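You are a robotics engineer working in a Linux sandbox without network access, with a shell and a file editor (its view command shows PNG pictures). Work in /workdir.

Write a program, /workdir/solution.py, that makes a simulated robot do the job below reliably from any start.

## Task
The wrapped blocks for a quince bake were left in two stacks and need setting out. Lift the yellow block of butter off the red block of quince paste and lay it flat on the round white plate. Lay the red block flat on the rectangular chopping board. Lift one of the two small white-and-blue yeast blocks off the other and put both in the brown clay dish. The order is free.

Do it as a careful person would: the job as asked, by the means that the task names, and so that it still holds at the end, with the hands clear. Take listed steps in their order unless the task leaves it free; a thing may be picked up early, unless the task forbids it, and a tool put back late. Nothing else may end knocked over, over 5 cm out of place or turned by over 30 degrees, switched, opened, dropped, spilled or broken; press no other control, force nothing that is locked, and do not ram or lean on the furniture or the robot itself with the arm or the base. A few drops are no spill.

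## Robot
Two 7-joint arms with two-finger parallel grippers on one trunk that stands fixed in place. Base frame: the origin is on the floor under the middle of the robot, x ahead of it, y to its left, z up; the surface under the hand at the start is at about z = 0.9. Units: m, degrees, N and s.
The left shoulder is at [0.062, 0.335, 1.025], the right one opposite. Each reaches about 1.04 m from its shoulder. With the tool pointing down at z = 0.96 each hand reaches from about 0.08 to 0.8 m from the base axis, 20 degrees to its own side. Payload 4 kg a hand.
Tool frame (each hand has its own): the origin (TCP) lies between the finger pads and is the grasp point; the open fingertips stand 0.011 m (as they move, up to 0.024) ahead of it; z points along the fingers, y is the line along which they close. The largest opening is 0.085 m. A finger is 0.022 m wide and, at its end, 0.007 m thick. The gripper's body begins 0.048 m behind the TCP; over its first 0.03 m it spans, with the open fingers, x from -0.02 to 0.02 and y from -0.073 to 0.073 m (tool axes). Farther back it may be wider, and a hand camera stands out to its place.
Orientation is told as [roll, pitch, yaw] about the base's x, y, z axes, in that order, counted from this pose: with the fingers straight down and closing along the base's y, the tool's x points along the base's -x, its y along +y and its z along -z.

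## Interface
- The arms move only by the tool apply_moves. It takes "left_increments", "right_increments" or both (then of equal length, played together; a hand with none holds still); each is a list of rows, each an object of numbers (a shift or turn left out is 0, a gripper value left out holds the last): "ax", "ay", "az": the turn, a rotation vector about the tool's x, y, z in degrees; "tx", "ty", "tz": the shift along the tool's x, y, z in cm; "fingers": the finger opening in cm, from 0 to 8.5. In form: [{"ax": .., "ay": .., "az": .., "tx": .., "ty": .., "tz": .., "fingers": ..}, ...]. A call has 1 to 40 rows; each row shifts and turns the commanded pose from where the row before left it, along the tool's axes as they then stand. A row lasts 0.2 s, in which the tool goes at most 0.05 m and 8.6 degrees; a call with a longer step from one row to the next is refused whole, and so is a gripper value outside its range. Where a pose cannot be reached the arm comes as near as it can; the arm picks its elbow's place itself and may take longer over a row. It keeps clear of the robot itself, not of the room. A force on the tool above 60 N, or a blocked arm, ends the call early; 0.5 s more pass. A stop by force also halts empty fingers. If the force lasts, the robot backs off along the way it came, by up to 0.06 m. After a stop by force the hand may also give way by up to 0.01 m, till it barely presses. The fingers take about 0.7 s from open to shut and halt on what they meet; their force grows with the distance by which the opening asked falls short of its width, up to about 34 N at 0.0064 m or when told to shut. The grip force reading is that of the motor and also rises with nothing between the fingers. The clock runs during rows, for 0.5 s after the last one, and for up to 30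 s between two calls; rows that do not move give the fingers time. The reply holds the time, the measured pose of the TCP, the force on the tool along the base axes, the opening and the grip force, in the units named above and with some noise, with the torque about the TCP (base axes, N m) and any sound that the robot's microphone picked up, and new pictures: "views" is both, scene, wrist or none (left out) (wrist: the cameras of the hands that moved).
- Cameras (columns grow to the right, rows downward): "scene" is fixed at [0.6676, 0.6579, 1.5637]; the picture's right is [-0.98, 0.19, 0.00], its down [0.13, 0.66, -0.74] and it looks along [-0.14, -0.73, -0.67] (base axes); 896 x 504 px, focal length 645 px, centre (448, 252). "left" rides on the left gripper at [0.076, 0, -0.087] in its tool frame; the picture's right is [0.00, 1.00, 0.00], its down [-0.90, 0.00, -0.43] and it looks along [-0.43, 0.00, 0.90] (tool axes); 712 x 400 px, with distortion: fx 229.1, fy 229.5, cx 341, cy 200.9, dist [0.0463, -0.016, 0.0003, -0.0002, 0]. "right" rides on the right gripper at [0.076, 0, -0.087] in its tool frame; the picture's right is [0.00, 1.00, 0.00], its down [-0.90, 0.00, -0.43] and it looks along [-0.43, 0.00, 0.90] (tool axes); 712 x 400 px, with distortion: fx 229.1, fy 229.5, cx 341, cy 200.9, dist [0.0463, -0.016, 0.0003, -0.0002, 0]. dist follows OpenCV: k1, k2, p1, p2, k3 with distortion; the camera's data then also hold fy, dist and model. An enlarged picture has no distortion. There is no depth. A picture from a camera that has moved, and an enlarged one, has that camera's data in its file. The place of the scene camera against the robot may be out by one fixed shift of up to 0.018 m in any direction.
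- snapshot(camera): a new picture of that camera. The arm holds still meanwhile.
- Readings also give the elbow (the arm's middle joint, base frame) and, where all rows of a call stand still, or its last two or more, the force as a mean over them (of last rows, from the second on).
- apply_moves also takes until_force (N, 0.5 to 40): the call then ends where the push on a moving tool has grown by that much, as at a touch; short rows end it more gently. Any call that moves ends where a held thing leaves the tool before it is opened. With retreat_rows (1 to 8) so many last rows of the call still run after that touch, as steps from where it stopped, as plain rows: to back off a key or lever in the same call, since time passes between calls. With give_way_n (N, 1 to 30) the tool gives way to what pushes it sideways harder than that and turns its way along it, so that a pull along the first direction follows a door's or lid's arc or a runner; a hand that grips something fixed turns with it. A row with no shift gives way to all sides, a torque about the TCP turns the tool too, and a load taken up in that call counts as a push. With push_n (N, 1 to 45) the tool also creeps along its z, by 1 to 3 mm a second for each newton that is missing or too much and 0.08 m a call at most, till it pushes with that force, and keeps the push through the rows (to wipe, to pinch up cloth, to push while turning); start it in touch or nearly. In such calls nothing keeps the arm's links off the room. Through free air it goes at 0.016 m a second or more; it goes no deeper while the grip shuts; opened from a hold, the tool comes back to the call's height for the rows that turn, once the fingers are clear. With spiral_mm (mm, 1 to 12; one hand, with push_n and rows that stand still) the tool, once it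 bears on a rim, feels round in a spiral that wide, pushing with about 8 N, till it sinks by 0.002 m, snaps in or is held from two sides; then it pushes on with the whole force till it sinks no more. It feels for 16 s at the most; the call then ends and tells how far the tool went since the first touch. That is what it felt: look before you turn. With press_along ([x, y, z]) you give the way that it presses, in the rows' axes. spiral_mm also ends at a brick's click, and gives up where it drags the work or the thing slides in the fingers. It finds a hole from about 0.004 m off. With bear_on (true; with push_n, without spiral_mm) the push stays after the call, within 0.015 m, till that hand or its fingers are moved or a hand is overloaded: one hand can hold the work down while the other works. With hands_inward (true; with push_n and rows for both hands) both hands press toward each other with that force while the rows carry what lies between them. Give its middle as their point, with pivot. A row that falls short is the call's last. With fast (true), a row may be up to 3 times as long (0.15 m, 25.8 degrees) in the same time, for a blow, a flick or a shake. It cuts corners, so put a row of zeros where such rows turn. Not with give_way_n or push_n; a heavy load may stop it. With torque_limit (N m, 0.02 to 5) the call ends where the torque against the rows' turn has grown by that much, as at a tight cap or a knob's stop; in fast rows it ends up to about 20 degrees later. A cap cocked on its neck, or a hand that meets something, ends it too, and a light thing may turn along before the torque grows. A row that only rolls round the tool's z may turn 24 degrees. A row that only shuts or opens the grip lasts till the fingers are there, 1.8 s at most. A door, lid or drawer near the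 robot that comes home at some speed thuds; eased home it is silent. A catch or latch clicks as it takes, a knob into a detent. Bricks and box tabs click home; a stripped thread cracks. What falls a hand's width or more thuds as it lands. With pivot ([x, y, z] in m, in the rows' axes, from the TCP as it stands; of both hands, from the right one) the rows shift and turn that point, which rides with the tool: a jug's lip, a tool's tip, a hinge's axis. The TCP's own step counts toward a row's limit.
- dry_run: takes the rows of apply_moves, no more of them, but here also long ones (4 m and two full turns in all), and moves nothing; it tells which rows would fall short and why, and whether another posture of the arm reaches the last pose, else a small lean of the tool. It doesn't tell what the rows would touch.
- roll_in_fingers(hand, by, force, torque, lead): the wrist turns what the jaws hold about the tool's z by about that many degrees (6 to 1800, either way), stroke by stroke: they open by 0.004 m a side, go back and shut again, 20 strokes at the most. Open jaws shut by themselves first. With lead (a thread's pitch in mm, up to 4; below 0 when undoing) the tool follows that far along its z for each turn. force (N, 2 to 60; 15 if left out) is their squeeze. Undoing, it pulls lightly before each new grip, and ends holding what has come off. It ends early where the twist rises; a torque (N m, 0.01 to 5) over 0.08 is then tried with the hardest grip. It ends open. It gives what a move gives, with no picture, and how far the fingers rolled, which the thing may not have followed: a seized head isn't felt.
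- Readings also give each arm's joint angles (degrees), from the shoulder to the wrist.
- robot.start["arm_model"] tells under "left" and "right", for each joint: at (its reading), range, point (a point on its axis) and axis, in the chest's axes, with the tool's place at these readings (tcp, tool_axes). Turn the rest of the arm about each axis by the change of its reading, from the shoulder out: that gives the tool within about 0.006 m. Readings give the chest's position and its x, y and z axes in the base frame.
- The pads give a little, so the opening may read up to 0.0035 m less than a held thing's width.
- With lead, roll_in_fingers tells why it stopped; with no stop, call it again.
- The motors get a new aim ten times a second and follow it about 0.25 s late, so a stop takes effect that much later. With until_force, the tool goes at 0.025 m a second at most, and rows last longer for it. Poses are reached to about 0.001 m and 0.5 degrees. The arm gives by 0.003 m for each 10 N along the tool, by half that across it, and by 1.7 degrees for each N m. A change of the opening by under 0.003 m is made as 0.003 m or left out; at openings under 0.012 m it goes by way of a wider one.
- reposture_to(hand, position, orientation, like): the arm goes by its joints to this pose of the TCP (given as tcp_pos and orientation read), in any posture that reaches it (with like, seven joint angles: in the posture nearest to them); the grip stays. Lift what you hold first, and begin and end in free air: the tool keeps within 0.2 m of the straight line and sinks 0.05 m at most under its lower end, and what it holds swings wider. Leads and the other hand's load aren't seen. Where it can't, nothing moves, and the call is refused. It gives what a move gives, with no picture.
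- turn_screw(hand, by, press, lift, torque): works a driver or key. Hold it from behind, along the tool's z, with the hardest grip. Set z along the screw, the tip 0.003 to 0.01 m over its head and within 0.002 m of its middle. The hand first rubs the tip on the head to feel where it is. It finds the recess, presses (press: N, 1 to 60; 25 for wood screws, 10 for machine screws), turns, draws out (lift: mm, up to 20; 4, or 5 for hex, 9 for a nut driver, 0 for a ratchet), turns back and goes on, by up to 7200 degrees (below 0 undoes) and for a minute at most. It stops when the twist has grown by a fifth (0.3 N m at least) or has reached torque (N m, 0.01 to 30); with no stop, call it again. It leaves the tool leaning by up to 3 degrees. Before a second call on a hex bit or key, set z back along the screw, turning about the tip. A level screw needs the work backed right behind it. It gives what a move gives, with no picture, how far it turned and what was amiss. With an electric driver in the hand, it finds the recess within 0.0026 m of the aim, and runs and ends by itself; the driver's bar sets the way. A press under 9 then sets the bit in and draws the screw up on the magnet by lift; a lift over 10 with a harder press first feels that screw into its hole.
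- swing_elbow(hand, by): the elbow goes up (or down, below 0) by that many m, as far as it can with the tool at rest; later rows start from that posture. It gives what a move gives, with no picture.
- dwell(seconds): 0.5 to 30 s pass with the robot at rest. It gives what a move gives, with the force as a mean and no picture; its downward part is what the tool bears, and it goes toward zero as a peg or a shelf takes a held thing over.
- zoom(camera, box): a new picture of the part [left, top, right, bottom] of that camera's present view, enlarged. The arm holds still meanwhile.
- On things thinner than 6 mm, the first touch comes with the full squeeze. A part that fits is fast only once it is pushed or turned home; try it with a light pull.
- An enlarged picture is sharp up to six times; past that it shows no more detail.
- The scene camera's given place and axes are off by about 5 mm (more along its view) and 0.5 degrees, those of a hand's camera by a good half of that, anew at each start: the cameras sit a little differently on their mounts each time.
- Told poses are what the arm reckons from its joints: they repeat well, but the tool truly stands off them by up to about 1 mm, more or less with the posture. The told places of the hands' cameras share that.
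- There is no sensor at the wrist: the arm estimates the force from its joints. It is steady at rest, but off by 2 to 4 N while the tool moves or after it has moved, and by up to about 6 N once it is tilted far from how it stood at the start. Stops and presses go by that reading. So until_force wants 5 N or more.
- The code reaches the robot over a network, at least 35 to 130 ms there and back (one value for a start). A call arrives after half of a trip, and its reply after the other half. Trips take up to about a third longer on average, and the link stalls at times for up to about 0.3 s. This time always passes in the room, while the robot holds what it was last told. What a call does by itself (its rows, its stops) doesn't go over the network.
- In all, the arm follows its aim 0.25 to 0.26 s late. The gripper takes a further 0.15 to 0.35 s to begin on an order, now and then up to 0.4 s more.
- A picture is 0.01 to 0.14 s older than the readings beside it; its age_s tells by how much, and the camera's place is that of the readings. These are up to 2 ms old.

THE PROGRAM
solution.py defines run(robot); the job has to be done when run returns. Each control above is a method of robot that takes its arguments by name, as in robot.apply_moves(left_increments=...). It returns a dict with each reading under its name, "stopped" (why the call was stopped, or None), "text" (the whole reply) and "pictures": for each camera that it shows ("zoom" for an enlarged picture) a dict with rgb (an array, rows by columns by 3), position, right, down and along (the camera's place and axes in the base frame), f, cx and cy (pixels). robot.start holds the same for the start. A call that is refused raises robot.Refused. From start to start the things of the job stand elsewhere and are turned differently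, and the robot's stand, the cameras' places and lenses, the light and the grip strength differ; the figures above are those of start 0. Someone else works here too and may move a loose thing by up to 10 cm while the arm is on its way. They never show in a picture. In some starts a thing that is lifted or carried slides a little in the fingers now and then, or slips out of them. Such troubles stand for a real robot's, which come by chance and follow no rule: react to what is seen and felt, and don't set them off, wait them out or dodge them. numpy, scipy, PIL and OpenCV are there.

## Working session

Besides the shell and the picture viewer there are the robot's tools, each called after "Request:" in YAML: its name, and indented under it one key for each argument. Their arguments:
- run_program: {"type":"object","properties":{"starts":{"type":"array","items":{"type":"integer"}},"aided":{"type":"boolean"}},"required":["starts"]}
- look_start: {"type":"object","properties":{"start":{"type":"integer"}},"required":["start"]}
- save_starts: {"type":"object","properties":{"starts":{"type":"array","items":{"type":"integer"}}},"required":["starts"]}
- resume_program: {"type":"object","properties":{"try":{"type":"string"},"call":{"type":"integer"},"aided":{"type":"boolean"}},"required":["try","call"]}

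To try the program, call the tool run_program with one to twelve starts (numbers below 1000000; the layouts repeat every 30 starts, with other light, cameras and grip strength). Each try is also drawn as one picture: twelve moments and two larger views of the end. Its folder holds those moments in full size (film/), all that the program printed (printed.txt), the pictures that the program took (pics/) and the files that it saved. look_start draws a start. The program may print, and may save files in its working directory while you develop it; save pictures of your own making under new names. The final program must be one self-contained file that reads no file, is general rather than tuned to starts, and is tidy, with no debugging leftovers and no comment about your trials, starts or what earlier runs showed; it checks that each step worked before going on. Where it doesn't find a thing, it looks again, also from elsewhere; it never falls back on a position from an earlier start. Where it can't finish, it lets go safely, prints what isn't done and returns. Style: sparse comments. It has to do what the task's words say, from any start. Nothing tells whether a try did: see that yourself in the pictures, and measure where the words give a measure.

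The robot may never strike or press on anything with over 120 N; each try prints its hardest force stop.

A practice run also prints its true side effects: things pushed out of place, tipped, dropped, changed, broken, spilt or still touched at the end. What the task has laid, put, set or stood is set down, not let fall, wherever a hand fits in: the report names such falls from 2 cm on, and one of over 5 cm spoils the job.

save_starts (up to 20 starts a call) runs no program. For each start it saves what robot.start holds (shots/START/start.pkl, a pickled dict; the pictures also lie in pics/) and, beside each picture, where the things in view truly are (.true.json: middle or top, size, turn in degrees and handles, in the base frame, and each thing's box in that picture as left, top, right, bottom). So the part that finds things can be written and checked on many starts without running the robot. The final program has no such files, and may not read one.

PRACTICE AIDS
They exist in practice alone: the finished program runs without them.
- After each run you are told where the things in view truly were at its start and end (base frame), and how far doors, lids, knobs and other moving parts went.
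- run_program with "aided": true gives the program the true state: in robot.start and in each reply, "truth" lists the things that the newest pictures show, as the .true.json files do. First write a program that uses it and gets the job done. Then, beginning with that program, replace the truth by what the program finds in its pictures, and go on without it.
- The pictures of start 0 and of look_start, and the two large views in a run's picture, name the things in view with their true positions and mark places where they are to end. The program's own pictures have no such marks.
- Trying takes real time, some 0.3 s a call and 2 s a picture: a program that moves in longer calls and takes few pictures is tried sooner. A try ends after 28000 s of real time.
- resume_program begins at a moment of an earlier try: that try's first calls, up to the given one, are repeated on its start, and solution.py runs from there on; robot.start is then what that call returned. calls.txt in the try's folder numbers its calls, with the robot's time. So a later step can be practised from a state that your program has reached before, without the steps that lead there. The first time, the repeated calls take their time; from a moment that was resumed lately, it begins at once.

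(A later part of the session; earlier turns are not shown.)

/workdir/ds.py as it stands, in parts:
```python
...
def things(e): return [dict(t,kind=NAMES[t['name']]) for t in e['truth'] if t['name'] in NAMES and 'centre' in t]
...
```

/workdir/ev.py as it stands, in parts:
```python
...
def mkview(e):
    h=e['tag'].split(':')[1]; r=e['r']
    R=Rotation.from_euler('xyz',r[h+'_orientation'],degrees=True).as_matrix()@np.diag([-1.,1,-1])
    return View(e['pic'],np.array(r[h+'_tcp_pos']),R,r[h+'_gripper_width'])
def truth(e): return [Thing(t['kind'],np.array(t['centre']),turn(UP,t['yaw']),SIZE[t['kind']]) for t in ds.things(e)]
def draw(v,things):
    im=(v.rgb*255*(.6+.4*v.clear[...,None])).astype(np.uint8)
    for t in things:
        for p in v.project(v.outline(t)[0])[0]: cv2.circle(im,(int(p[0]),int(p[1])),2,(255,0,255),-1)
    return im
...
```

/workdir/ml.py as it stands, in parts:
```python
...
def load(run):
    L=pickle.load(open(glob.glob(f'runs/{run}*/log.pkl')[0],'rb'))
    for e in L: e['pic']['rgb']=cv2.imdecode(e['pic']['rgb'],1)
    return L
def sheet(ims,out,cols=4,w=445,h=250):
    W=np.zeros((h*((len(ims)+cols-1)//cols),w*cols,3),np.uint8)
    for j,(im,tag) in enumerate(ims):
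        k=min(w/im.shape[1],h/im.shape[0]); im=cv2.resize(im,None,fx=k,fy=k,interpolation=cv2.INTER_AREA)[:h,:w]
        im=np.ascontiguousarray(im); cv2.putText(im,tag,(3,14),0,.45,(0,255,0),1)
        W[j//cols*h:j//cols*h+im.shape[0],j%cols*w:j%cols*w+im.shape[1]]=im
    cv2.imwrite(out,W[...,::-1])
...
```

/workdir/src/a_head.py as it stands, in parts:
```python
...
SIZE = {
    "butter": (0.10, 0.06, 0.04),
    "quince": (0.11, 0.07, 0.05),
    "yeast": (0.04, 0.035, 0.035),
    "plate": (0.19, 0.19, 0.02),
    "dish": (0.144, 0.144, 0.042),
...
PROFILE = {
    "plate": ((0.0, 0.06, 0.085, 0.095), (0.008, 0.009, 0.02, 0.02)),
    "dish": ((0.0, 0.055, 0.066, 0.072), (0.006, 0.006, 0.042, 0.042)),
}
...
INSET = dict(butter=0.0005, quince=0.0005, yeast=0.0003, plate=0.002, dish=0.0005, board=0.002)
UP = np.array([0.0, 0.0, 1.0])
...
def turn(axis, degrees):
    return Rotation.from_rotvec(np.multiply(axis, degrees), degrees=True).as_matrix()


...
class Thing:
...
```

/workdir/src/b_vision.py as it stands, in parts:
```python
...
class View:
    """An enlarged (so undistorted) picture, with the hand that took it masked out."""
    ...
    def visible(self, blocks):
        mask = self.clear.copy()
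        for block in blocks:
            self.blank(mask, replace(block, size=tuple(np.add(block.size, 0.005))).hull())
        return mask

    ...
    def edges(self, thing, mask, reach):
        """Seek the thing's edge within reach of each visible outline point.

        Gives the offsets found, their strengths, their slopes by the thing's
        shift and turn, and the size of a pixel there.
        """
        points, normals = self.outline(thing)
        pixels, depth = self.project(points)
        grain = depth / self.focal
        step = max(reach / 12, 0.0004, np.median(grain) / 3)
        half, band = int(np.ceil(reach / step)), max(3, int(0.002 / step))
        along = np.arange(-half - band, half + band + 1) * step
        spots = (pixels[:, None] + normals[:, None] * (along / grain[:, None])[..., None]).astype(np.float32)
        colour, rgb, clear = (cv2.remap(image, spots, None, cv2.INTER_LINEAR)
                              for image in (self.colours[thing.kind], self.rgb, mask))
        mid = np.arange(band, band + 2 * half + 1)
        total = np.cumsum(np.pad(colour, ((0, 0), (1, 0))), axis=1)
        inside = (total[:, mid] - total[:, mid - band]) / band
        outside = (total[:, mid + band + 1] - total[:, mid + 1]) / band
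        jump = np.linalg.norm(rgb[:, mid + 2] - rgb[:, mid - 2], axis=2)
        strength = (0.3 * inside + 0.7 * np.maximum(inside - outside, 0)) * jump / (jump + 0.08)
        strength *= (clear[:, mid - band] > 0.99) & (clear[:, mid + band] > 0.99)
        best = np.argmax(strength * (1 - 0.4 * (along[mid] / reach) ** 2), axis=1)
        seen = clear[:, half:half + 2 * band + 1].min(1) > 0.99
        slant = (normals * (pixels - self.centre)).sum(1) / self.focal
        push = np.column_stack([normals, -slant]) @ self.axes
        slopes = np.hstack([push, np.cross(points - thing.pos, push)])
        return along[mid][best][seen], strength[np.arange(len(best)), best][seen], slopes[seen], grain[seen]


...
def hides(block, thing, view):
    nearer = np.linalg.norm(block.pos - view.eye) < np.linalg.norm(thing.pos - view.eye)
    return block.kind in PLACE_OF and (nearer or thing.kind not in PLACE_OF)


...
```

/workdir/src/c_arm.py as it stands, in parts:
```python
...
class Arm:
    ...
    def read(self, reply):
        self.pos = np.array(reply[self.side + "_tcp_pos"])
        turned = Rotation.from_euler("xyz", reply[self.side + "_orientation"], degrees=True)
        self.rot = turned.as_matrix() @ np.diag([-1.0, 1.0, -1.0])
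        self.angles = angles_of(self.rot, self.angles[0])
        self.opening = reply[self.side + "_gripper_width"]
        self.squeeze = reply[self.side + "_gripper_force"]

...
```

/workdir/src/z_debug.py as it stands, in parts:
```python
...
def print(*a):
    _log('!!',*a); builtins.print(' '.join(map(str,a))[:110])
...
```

View /workdir/runs/008_start0/film.png

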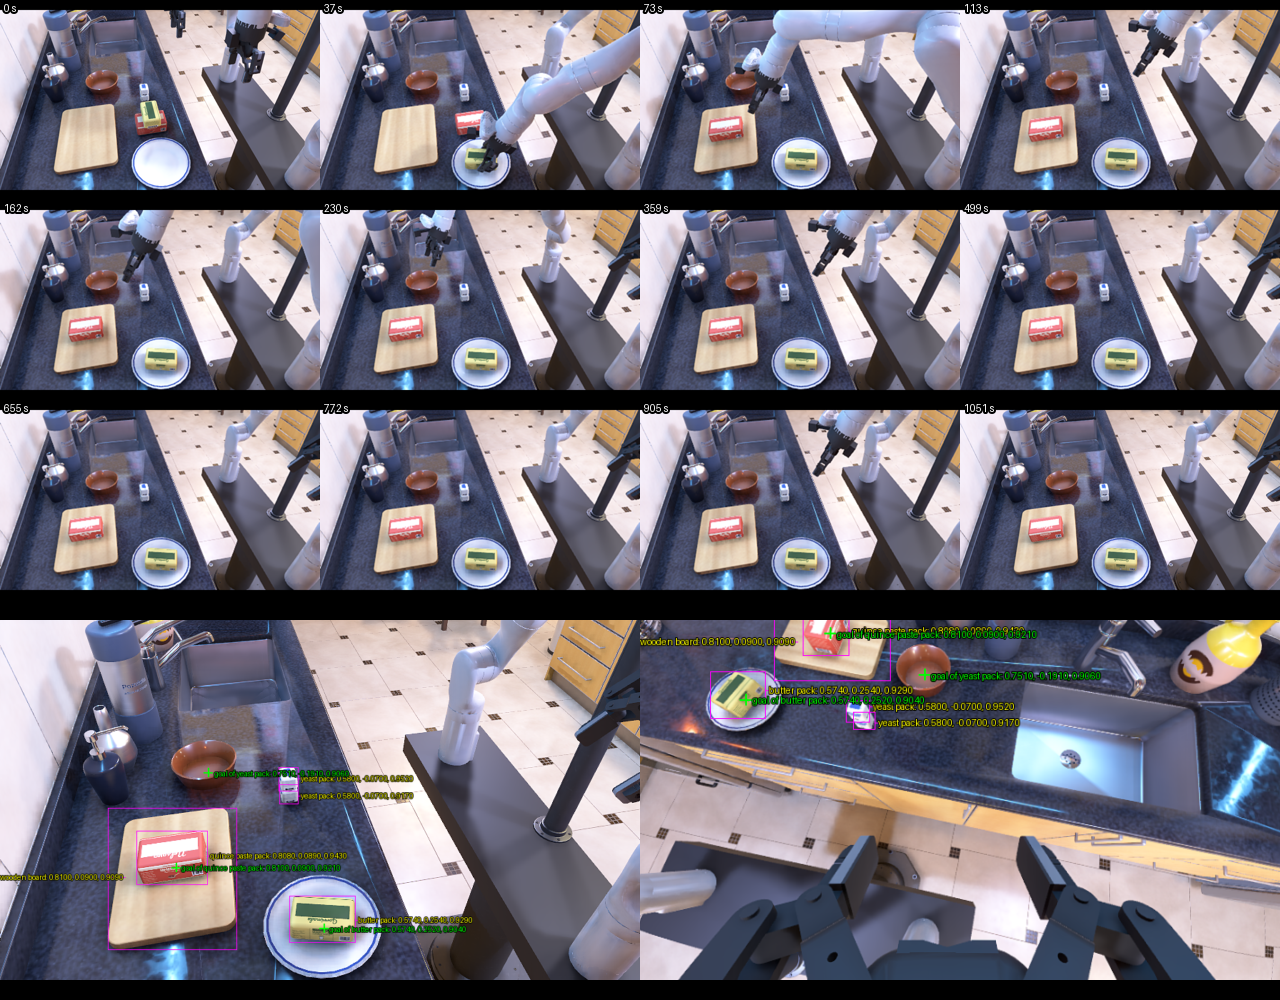

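```bash
cd /workdir && cut -c1-160 runs/008_start0/log.txt | sed -n 150,200p; cat ev.py ml.py ds.py
```

```text
>> set_out ['first yeast']
   mv l 8  t 76.5 [0.4718, 0.068, 1.1507] [-0.1, 25.1, 147.0] w 0.0851 0.1 F [0.2, 1.3, -0.3] elb [0.128, 0.3501, 1.4401] j67 [63.4, -8.8]  
   pic 19 ['leads'] [67, 22, 565, 301]
     cand dish [0.3625 0.0923 0.921 ] up2 tilt0 yaw-0 m0.21 | err [-388.5  283.3    0. ] true yaw156 tilt0
     cpu 0.01
   mv l 9  t 79.2 [0.3003, 0.3488, 1.28] [0.4, 38.0, 168.1] w 0.0851 0.0 F [0.0, 2.2, -0.3] elb [-0.1339, 0.2501, 1.39] j67 [85.9, 38.0]  
   mv r 7  t 81.4 [0.4869, -0.2566, 1.1484] [0.0, 24.9, -169.4] w 0.0851 0.0 F [0.7, -0.6, 1.3] elb [0.0491, -0.3289, 1.4461] j67 [62.2, 3.3]  
   pic 20 ['leads'] [99, 14, 599, 295]
     cand dish [ 0.7443 -0.1937  0.921 ] up2 tilt0 yaw3 m0.61 | err [-6.7 -2.7 -0. ] true yaw156 tilt0
     cpu 0.01
   mv r 5  t 84.0 [0.6242, -0.1772, 1.04] [0.2, 25.0, -164.3] w 0.0851 0.1 F [0.3, -1.7, 1.6] elb [0.2539, -0.3951, 1.3929] j67 [53.2, -24.7]  
   pic 21 ['locate'] [87, 0, 690, 339]
   mv r 2  t 85.8 [0.6977, -0.2029, 1.0388] [-0.1, 25.1, -168.2] w 0.0851 0.1 F [0.5, -0.7, 2.3] elb [0.3059, -0.3969, 1.36] j67 [58.6, -22.7]  
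   pic 22 ['locate'] [39, 14, 644, 355]
     cand dish [ 0.749  -0.1921  0.921 ] up2 tilt0 yaw2 m0.44 | err [-2.  -1.1 -0. ] true yaw156 tilt0
     cpu 0.01
   mv r 13  t 90.3 [0.3004, -0.3508, 1.2795] [-0.1, 37.9, -168.1] w 0.0851 0.2 F [-0.4, -1.9, 2.6] elb [-0.0679, -0.1711, 1.393] j67 [94.7, 54.8]  
   mv l 6  t 92.1 [0.4675, 0.3508, 1.1491] [-0.4, 24.8, -178.0] w 0.0851 0.1 F [-0.2, -0.1, -0.3] elb [0.0249, 0.3171, 1.444] j67 [62.8, 4.7]  
   pic 23 ['leads'] [94, 13, 594, 294]
     cpu 0.00
   mv l 9  t 94.8 [0.6299, 0.0643, 1.1501] [0.0, 25.1, 154.6] w 0.0851 0.1 F [0.7, 0.9, -0.8] elb [0.267, 0.315, 1.3911] j67 [72.3, -12.4]  
   pic 24 ['leads'] [72, 19, 570, 299]
     cand dish [ 0.7483 -0.1836  0.921 ] up2 tilt0 yaw7 m0.50 | err [-2.7  7.4 -0. ] true yaw156 tilt0
     cand dish [ 0.8382 -0.2422  0.921 ] up2 tilt0 yaw1 m0.12 | err [ 87.2 -51.2   0. ] true yaw156 tilt0
     cpu 0.01
   mv l 12  t 98.7 [0.3014, 0.3515, 1.2797] [0.2, 38.0, 168.1] w 0.0851 0.2 F [0.3, 1.4, 0.0] elb [-0.13, 0.247, 1.3909] j67 [86.0, 39.0]  
   mv r 12  t 103.1 [0.6291, -0.168, 1.04] [0.1, 24.8, -163.4] w 0.0851 0.0 F [1.0, -1.2, 1.5] elb [0.2641, -0.3949, 1.387] j67 [54.5, -25.1]  
   pic 25 ['locate'] [87, 0, 692, 339]
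   mv r 2  t 105.2 [0.7005, -0.1938, 1.0383] [-0.2, 25.1, -167.7] w 0.0851 0.1 F [1.2, -0.9, 1.8] elb [0.312, -0.3959, 1.355] j67 [59.3, -23.3]  
   pic 26 ['locate'] [38, 13, 645, 354]
     cand dish [ 0.7491 -0.1927  0.921 ] up2 tilt0 yaw-1 m0.44 | err [-1.9 -1.7 -0. ] true yaw156 tilt0
     cpu 0.01
!! first yeast: the dish is not to be seen
   mv r 13  t 110.3 [0.3008, -0.3497, 1.2802] [0.0, 38.1, -167.9] w 0.0851 0.0 F [0.6, -1.9, 2.8] elb [-0.059, -0.162, 1.392] j67 [95.9, 56.6]  
   mv l 9  t 113.4 [0.4711, 0.0697, 1.1502] [-0.2, 25.0, 146.8] w 0.0851 0.0 F [-0.9, 0.1, -0.9] elb [0.1279, 0.3511, 1.44] j67 [63.6, -8.8]  
   pic 27 ['leads'] [68, 20, 566, 300]
     cand dish [0.3628 0.0932 0.921 ] up2 tilt0 yaw4 m0.23 | err [-388.2  284.2    0. ] true yaw156 tilt0
     cpu 0.01
   mv l 9  t 116.6 [0.3007, 0.349, 1.2788] [0.2, 37.8, 168.3] w 0.0851 0.1 F [-0.1, 1.8, 0.4] elb [-0.132, 0.2471, 1.3901] j67 [85.9, 38.1]  
   mv r 7  t 118.9 [0.4877, -0.2577, 1.1479] [-0.1, 24.9, -169.5] w 0.0851 0.0 F [1.1, -1.3, 1.5] elb [0.0469, -0.2489, 1.4379] j67 [65.0, 19.6]  
   pic 28 ['leads'] [98, 14, 598, 295]
     cand dish [ 0.7444 -0.1934  0.921 ] up2 tilt0 yaw4 m0.62 | err [-6.6 -2.4 -0. ] true yaw156 tilt0
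     cpu 0.01
   mv r 5  t 120.7 [0.6244, -0.1763, 1.0385] [0.1, 24.6, -164.2] w 0.0851 0.0 F [-0.2, -1.3, 0.6] elb [0.2012, -0.1271, 1.3662] j67 [61.8, 37.0]  
   pic 29 ['locate'] [85, 0, 695, 342]
   mv r 2  t 122.5 [0.6973, -0.2038, 1.0403] [-0.1, 25.5, -168.1] w 0.0851 0.1 F [0.4, -1.7, 2.2] elb [0.269, -0.1328, 1.3331] j67 [66.8, 34.3]  
   pic 30 ['locate'] [40, 16, 641, 354]
     cand dish [ 0.7488 -0.1914  0.921 ] up2 tilt0 yaw3 m0.44 | err [-2.2 -0.4 -0. ] true yaw156 tilt0
     cpu 0.01
   mv r 13  t 126.2 [0.299, -0.3464, 1.2802] [-0.1, 38.1, -168.5] w 0.0851 0.1 F [1.6, -0.6, 2.3] elb [-0.056, -0.156, 1.39] j67 [96.6, 56.6]  
   mv l 6  t 128.7 [0.4664, 0.3502, 1.1515] [0.1, 25.2, -178.3] w 0.0851 0.0 F [0.7, 0.3, 0.2] elb [0.0219, 0.314, 1.4442] j67 [62.8, 6.3]  
import sys,time
exec(open('src/a_head.py').read()+open('src/b_vision.py').read())
import ds,glob
def mkview(e):
    h=e['tag'].split(':')[1]; r=e['r']
    R=Rotation.from_euler('xyz',r[h+'_orientation'],degrees=True).as_matrix()@np.diag([-1.,1,-1])
    return View(e['pic'],np.array(r[h+'_tcp_pos']),R,r[h+'_gripper_width'])
def truth(e): return [Thing(t['kind'],np.array(t['centre']),turn(UP,t['yaw']),SIZE[t['kind']]) for t in ds.things(e)]
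def draw(v,things):
    im=(v.rgb*255*(.6+.4*v.clear[...,None])).astype(np.uint8)
    for t in things:
        for p in v.project(v.outline(t)[0])[0]: cv2.circle(im,(int(p[0]),int(p[1])),2,(255,0,255),-1)
    return im
if __name__=='__main__':
  bad=[];stats={}
  for f in sorted(glob.glob('runs/00[45]*/log.pkl')):
    if 'start11' in f: continue
    L=ds.load(f)
    for i,e in enumerate(L):
        tag=e['tag']
        if not tag.startswith(tuple(sys.argv[1].split(','))) or ':' not in tag: continue
        v=mkview(e); T=truth(e); h=tag.split(':')[1]; tcp=np.array(e['r'][h+'_tcp_pos'])
        if tag.startswith('survey'): kinds=['butter','quince','plate','board'] if h=='left' else ['yeast','dish']
        elif tag.startswith('over'): kinds=[min([t for t in T if t.kind not in PLACE_OF],key=lambda t:apart(t.pos,tcp)).kind]
        else: kinds=[min([t for t in T if t.kind in PLACE_OF],key=lambda t:apart(t.pos,v.eye)-t.pos[2]*.2).kind]
        for k in kinds:
            c=[t for t in T if t.kind==k]
            if not c: continue
            t=min(c,key=lambda t:apart(t.pos,v.eye)-t.pos[2]*.2)
            others=[o for o in T if o is not t and not(o.kind=='yeast' and k=='yeast' and apart(o.pos,t.pos)<.01)]
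            t0=time.time()
            G=guesses(k,[v],(.62,.05) if tag.startswith('survey') else v.eye,.6 if tag.startswith('survey') else .2,others)
            F=[fit(g,[v],LEVEL if k in PLACE_OF else SLIDING,others) for g in G]
            if not F: print(f,i,tag,k,'NONE'); continue
            b=max(F,key=lambda x:x.match); rest=[x.match for x in F if apart(x.pos,b.pos)>.03]
            d=(b.pos-t.pos)*1000; d[2]=(b.top-t.top)*1000
            dy=(bearing(b.rot[:,0] if b.upright_axis!=0 else b.rot[:,1])-bearing(t.rot[:,0])+45)%90-45 if k not in PROFILE else 0
            stats.setdefault((tag.split(':')[0],k),[]).append([*d,dy,b.match,max(rest+[0]),time.time()-t0])
            if np.hypot(*d[:2])>6 or b.match<.7 or max(rest+[0])>b.match-.15: print(f[5:16],i,tag,k,d.round(1),round(dy),round(b.match,2),round(max(rest+[0]),2),b.size,b.upright_axis); bad.append((draw(v,[b]),f'{f[5:16]} {i} {k} {b.match:.2f}'))
  np.set_printoptions(suppress=True,precision=2,linewidth=200)
  for k,s in stats.items(): s=np.array(s); print(k,len(s),'mean',s.mean(0),'sd',s.std(0)[:4],'maxabs',abs(s).max(0)[[0,1,2,3,5]],'minmatch',s[:,4].min().round(2))
  import ml
  if bad: ml.sheet(bad[:12],'pics/a.png',3,593,333)
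import sys,pickle,cv2,numpy as np,glob
def load(run):
    L=pickle.load(open(glob.glob(f'runs/{run}*/log.pkl')[0],'rb'))
    for e in L: e['pic']['rgb']=cv2.imdecode(e['pic']['rgb'],1)
    return L
def sheet(ims,out,cols=4,w=445,h=250):
    W=np.zeros((h*((len(ims)+cols-1)//cols),w*cols,3),np.uint8)
    for j,(im,tag) in enumerate(ims):
        k=min(w/im.shape[1],h/im.shape[0]); im=cv2.resize(im,None,fx=k,fy=k,interpolation=cv2.INTER_AREA)[:h,:w]
        im=np.ascontiguousarray(im); cv2.putText(im,tag,(3,14),0,.45,(0,255,0),1)
        W[j//cols*h:j//cols*h+im.shape[0],j%cols*w:j%cols*w+im.shape[1]]=im
    cv2.imwrite(out,W[...,::-1])
if __name__=='__main__':
    L=load(sys.argv[1]); tags=sys.argv[2].split(',')
    sheet([(e['pic']['rgb'],f"{i} {e['tag']}") for i,e in enumerate(L) if any(e['tag'].startswith(t) for t in tags)],'pics/a.png')
import pickle,cv2,numpy as np,glob
from scipy.spatial.transform import Rotation as Rot
NAMES={'butter pack':'butter','quince paste pack':'quince','yeast pack':'yeast','dessert plate':'plate','clay dish':'dish','wooden board':'board'}
def load(path):
    L=pickle.load(open(path,'rb'))
    for e in L: e['pic']['rgb']=cv2.imdecode(e['pic']['rgb'],1)
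    return L
def things(e): return [dict(t,kind=NAMES[t['name']]) for t in e['truth'] if t['name'] in NAMES and 'centre' in t]
def proj(p,X):
    d=X-p['position']; z=d@p['along']
    return np.stack([d@p['right']/z*p['f']+p['cx'],d@p['down']/z*p['f']+p['cy']],-1)
def pts(t):
    s=np.array(t['size'])/2
    if t['kind'] in('plate','dish'):
        a=np.linspace(0,2*np.pi,32); c=np.c_[np.cos(a),np.sin(a),0*a]
        P=np.r_[c*s[0]+[0,0,s[2]],c*s[0]*.6-[0,0,s[2]]]
    else: P=np.array([[x,y,z] for x in(-1,1) for y in(-1,1) for z in(-1,1)])*s
    return Rot.from_euler('z',t['yaw'],degrees=True).apply(P)+t['centre']
```

```bash
cd /workdir && cat > sh.py <<'E'
"""python3 sh.py run i,j,k [kind]: pictures with true outlines, and the colour map"""
import sys
from ev import *
import ml
L=ds.load(glob.glob(f'runs/{sys.argv[1]}/log.pkl')[0]); ims=[]
for i in map(int,sys.argv[2].split(',')):
    e=L[i]; v=mkview(e); T=truth(e)
    if len(sys.argv)>3:
        k=sys.argv[3]; ims+=[(draw(v,[t for t in T if t.kind==k]),f'{i} {e["tag"]}'),(np.repeat((v.colours[k]*255).astype(np.uint8)[...,None],3,2),k)]
    else: ims.append((draw(v,[]),f'{i} {e["tag"]}'))
ml.sheet(ims,'pics/a.png',*((2,712,400) if len(ims)<=6 else (3,534,300)))
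E
python3 sh.py 008_start0 21,22 dish
```

```text
(no output)
```

View /workdir/pics/a.png

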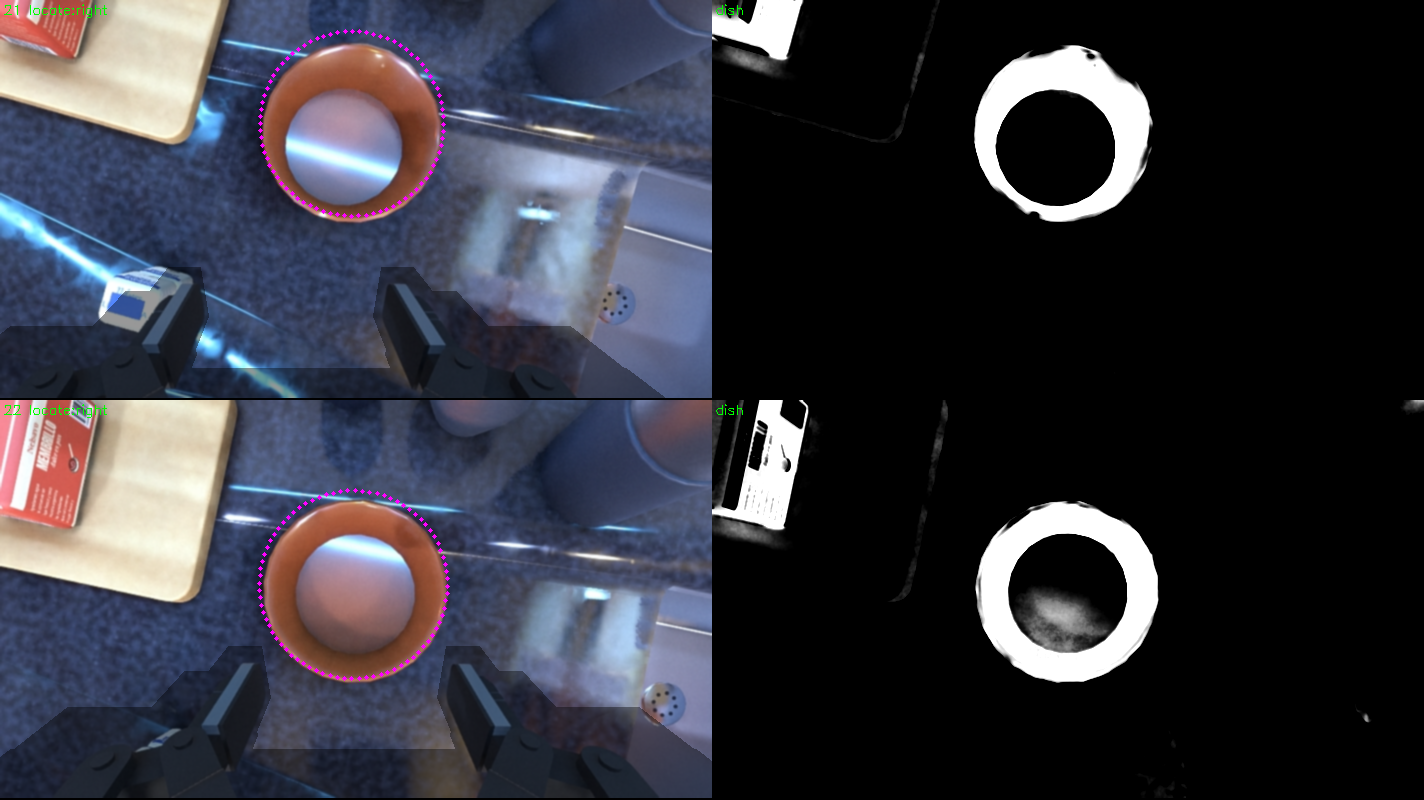

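```bash
cd /workdir && cat > bundle.py <<'E'
import sys,glob,copy
src=open('src/a_head.py').read()+open('src/b_vision.py').read()
src=src.replace("slopes[seen], grain[seen]","slopes[seen], grain[seen], points[seen]")
exec(src)
import ds
for k in INSET: INSET[k]=0
KINDS=list(SIZE)
def mk(e):
    h=e['tag'].split(':')[1]; r=e['r']
    R=Rotation.from_euler('xyz',r[h+'_orientation'],degrees=True).as_matrix()@np.diag([-1.,1,-1])
    return View(e['pic'],np.array(r[h+'_tcp_pos']),R,r[h+'_gripper_width']),h
groups={}
for f in sorted(sum([glob.glob(f'runs/{p}*/log.pkl') for p in sys.argv[1].split(',')],[])):
    L=ds.load(f)[:int(sys.argv[2])]
    for e in L:
        if ':' not in e['tag'] or e['tag'].startswith(('survey','scene')): continue
        v,h=mk(e)
        T=[(Thing(t['kind'],np.array(t['centre']),turn(UP,t['yaw']),SIZE[t['kind']]),t['tilt']) for t in ds.things(e)]
        groups.setdefault((f,h),[]).append((v,[t for t,_ in T],[t for t,tilt in T if tilt<1.5 and np.linalg.norm(t.pos-v.eye)<.33 and ((t.pos-v.eye)@v.axes[2])>.6*np.linalg.norm(t.pos-v.eye)]))
G=list(groups); NS=4*len(KINDS)+1; N=NS+6*len(G)
x=np.zeros(N)
for reach in (.012,.009,.006,.004,.003,.003,.003):
    A=[];B=[];W=[];K=[]
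    for gi,g in enumerate(G):
        c=x[NS+6*gi:NS+6*gi+6]
        for v0,T,use in groups[g]:
            v=copy.copy(v0); v.eye=v0.eye+c[:3]@v0.axes; v.axes=v0.axes@Rotation.from_rotvec(c[3:]@v0.axes).as_matrix().T; v.focal=v0.focal*(1+x[NS-1])
            for t in use:
                ki=KINDS.index(t.kind); d=x[4*ki:4*ki+4]
                if t.kind in PROFILE: d=d[[0,0,2,3]]
                tt=replace(t,size=tuple(np.round(np.array(t.size)+[2*d[0],2*d[1],d[2]+d[3]],5)),pos=t.pos+UP*(d[2]-d[3])/2)
                mask=v.visible([b for b in T if b is not t and hides(b,t,v)])
                o,s,sl,gr,p=v.edges(tt,mask,reach)
                if len(o)<10: continue
                push=sl[:,:3]; a=np.zeros((len(o),N)); loc=(p-tt.pos)@tt.rot; pl=push@tt.rot
                if t.kind in PROFILE:
                    a[:,4*ki]=(pl[:,:2]*loc[:,:2]).sum(1)/np.hypot(loc[:,0],loc[:,1])*(loc[:,2]/tt.size[2]+.5)
                else:
                    a[:,4*ki]=pl[:,0]*loc[:,0]/tt.size[0]*2; a[:,4*ki+1]=pl[:,1]*loc[:,1]/tt.size[1]*2
                u=loc[:,2]/tt.size[2]+.5
                a[:,4*ki+2]=pl[:,2]*u; a[:,4*ki+3]=-pl[:,2]*(1-u)
                lp=(p-v.eye)@v.axes.T; pc=push@v.axes.T
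                a[:,NS-1]=(pc[:,:2]*lp[:,:2]).sum(1)
                a[:,NS+6*gi:NS+6*gi+6]=-np.hstack([pc,np.cross(lp,pc)])
                A.append(a);B.append(o);W.append(s);K+=[ki]*len(o)
    A,B,W,K=np.vstack(A),np.concatenate(B),np.concatenate(W),np.array(K)
    sig=np.r_[[.01]*(NS-1),float(sys.argv[3]),np.tile([.004]*3+[.008]*3,len(G))]; P=np.diag((.002/sig)**2); st=np.zeros(N)
    for sc in (reach,reach/2,reach/4):
        w=W/(1+((B-A@st)/sc)**2)**2; st=np.linalg.solve((A.T*w)@A+P,(A.T*w)@B-P@x)
    x+=st
np.set_printoptions(suppress=True,precision=1,linewidth=200)
r=B-A@st
for i,k in enumerate(KINDS): print(k,'dx dy top bottom',x[4*i:4*i+4]*1000,'median |res| mm %.2f'%(np.median(abs(r[(K==i)&(W>.3)]))*1000),(K==i).sum())
print('focal %',round(x[NS-1]*100,2))
C=x[NS:].reshape(-1,6)*[1000,1000,1000,57.3,57.3,57.3]
np.set_printoptions(precision=2)
print('cam mean',C.mean(0),'sd',C.std(0),'max',abs(C).max(0))
for g,c in zip(G,C): print(g[0][5:17],g[1],len(groups[g]),c)
E
time python3 bundle.py 004,005,008 40 0.02
```

```text
butter dx dy top bottom [-0.2 -0.4 -3.2  0.4] median |res| mm 0.41 3870
quince dx dy top bottom [-0.2 -0.6 -2.8  0.9] median |res| mm 0.40 5905
yeast dx dy top bottom [-0.3 -0.5 -1.7 -4.6] median |res| mm 0.40 12382
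plate dx dy top bottom [-0.3  0.  -5.8  0. ] median |res| mm 0.40 2157
dish dx dy top bottom [ -0.5   0.   -2.  -13.9] median |res| mm 0.40 4267
board dx dy top bottom [-0.4 -0.4 -3.  -0.4] median |res| mm 0.39 2412
focal % 0.15
cam mean [-0.61 -0.6  -0.49  0.05  0.02 -0.06] sd [1.36 1.62 3.06 0.2  0.16 0.21] max [4.6  4.16 8.07 0.56 0.37 0.61]
004_start0/l left 8 [ 0.08 -2.3  -1.48  0.07  0.15  0.02]
004_start0/l right 8 [ 0.23 -1.39 -4.4   0.5  -0.14  0.01]
005_start1/l left 8 [ 1.6  -0.62 -1.89  0.04 -0.25  0.03]
005_start1/l right 8 [-1.93  0.13  1.51 -0.02 -0.18 -0.1 ]
005_start10/ left 8 [-0.95  0.23 -3.28  0.1   0.16 -0.28]
005_start10/ right 8 [-4.6   0.66  7.48  0.07 -0.04 -0.14]
005_start11/ left 8 [-1.59 -0.47  1.    0.25  0.19 -0.12]
005_start11/ right 10 [-0.92 -1.59 -2.68 -0.16 -0.15 -0.37]
005_start12/ left 14 [-0.69  0.52 -4.39 -0.02 -0.31 -0.08]
005_start12/ right 8 [-0.87  0.79 -2.56 -0.41 -0.03 -0.41]
005_start2/l left 8 [-2.49 -2.58  1.06  0.1   0.03  0.01]
005_start2/l right 8 [ 0.05 -1.74  3.79  0.08 -0.04 -0.04]
005_start3/l left 8 [ 1.21 -1.55 -3.84 -0.06 -0.01 -0.14]
005_start3/l right 8 [-0.12  4.16  8.07 -0.16  0.03  0.26]
005_start4/l left 8 [ 0.24  0.92 -1.21 -0.02 -0.02  0.02]
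005_start4/l right 8 [ 0.63 -1.09 -1.71 -0.14 -0.12 -0.34]
005_start5/l left 8 [-0.59 -0.8   0.31  0.29  0.17 -0.09]
005_start5/l right 11 [-2.72 -3.53  0.27  0.21  0.33 -0.08]
005_start6/l left 8 [-0.97  1.55 -2.27 -0.08  0.09  0.19]
005_start6/l right 8 [ 0.77 -1.14 -3.39  0.08  0.12  0.3 ]
005_start7/l left 9 [-1.69 -0.53 -2.07  0.07 -0.22 -0.27]
005_start7/l right 8 [ 1.97  0.5  -0.4  -0.02  0.18 -0.15]
005_start8/l left 10 [-1.64 -3.17  1.9  -0.28 -0.02 -0.04]
005_start8/l right 8 [ 0.72 -2.39 -0.09 -0.08 -0.06  0.44]
005_start9/l left 8 [-0.25  2.04 -0.54 -0.04  0.05  0.15]
005_start9/l right 11 [-0.06  0.37  2.46  0.22  0.37 -0.09]
008_start0/l left 25 [ 0.36 -2.46 -1.27  0.06  0.18  0.01]
008_start0/l right 13 [-1.22 -1.52 -4.55  0.56  0.14 -0.01]
008_start11/ left 20 [-0.95 -0.45  1.63  0.28  0.04  0.05]
008_start11/ right 18 [-1.87 -0.58 -2.1   0.04  0.08 -0.61]
real	0m24.996s
user	0m22.556s
sys	0m4.030s
```

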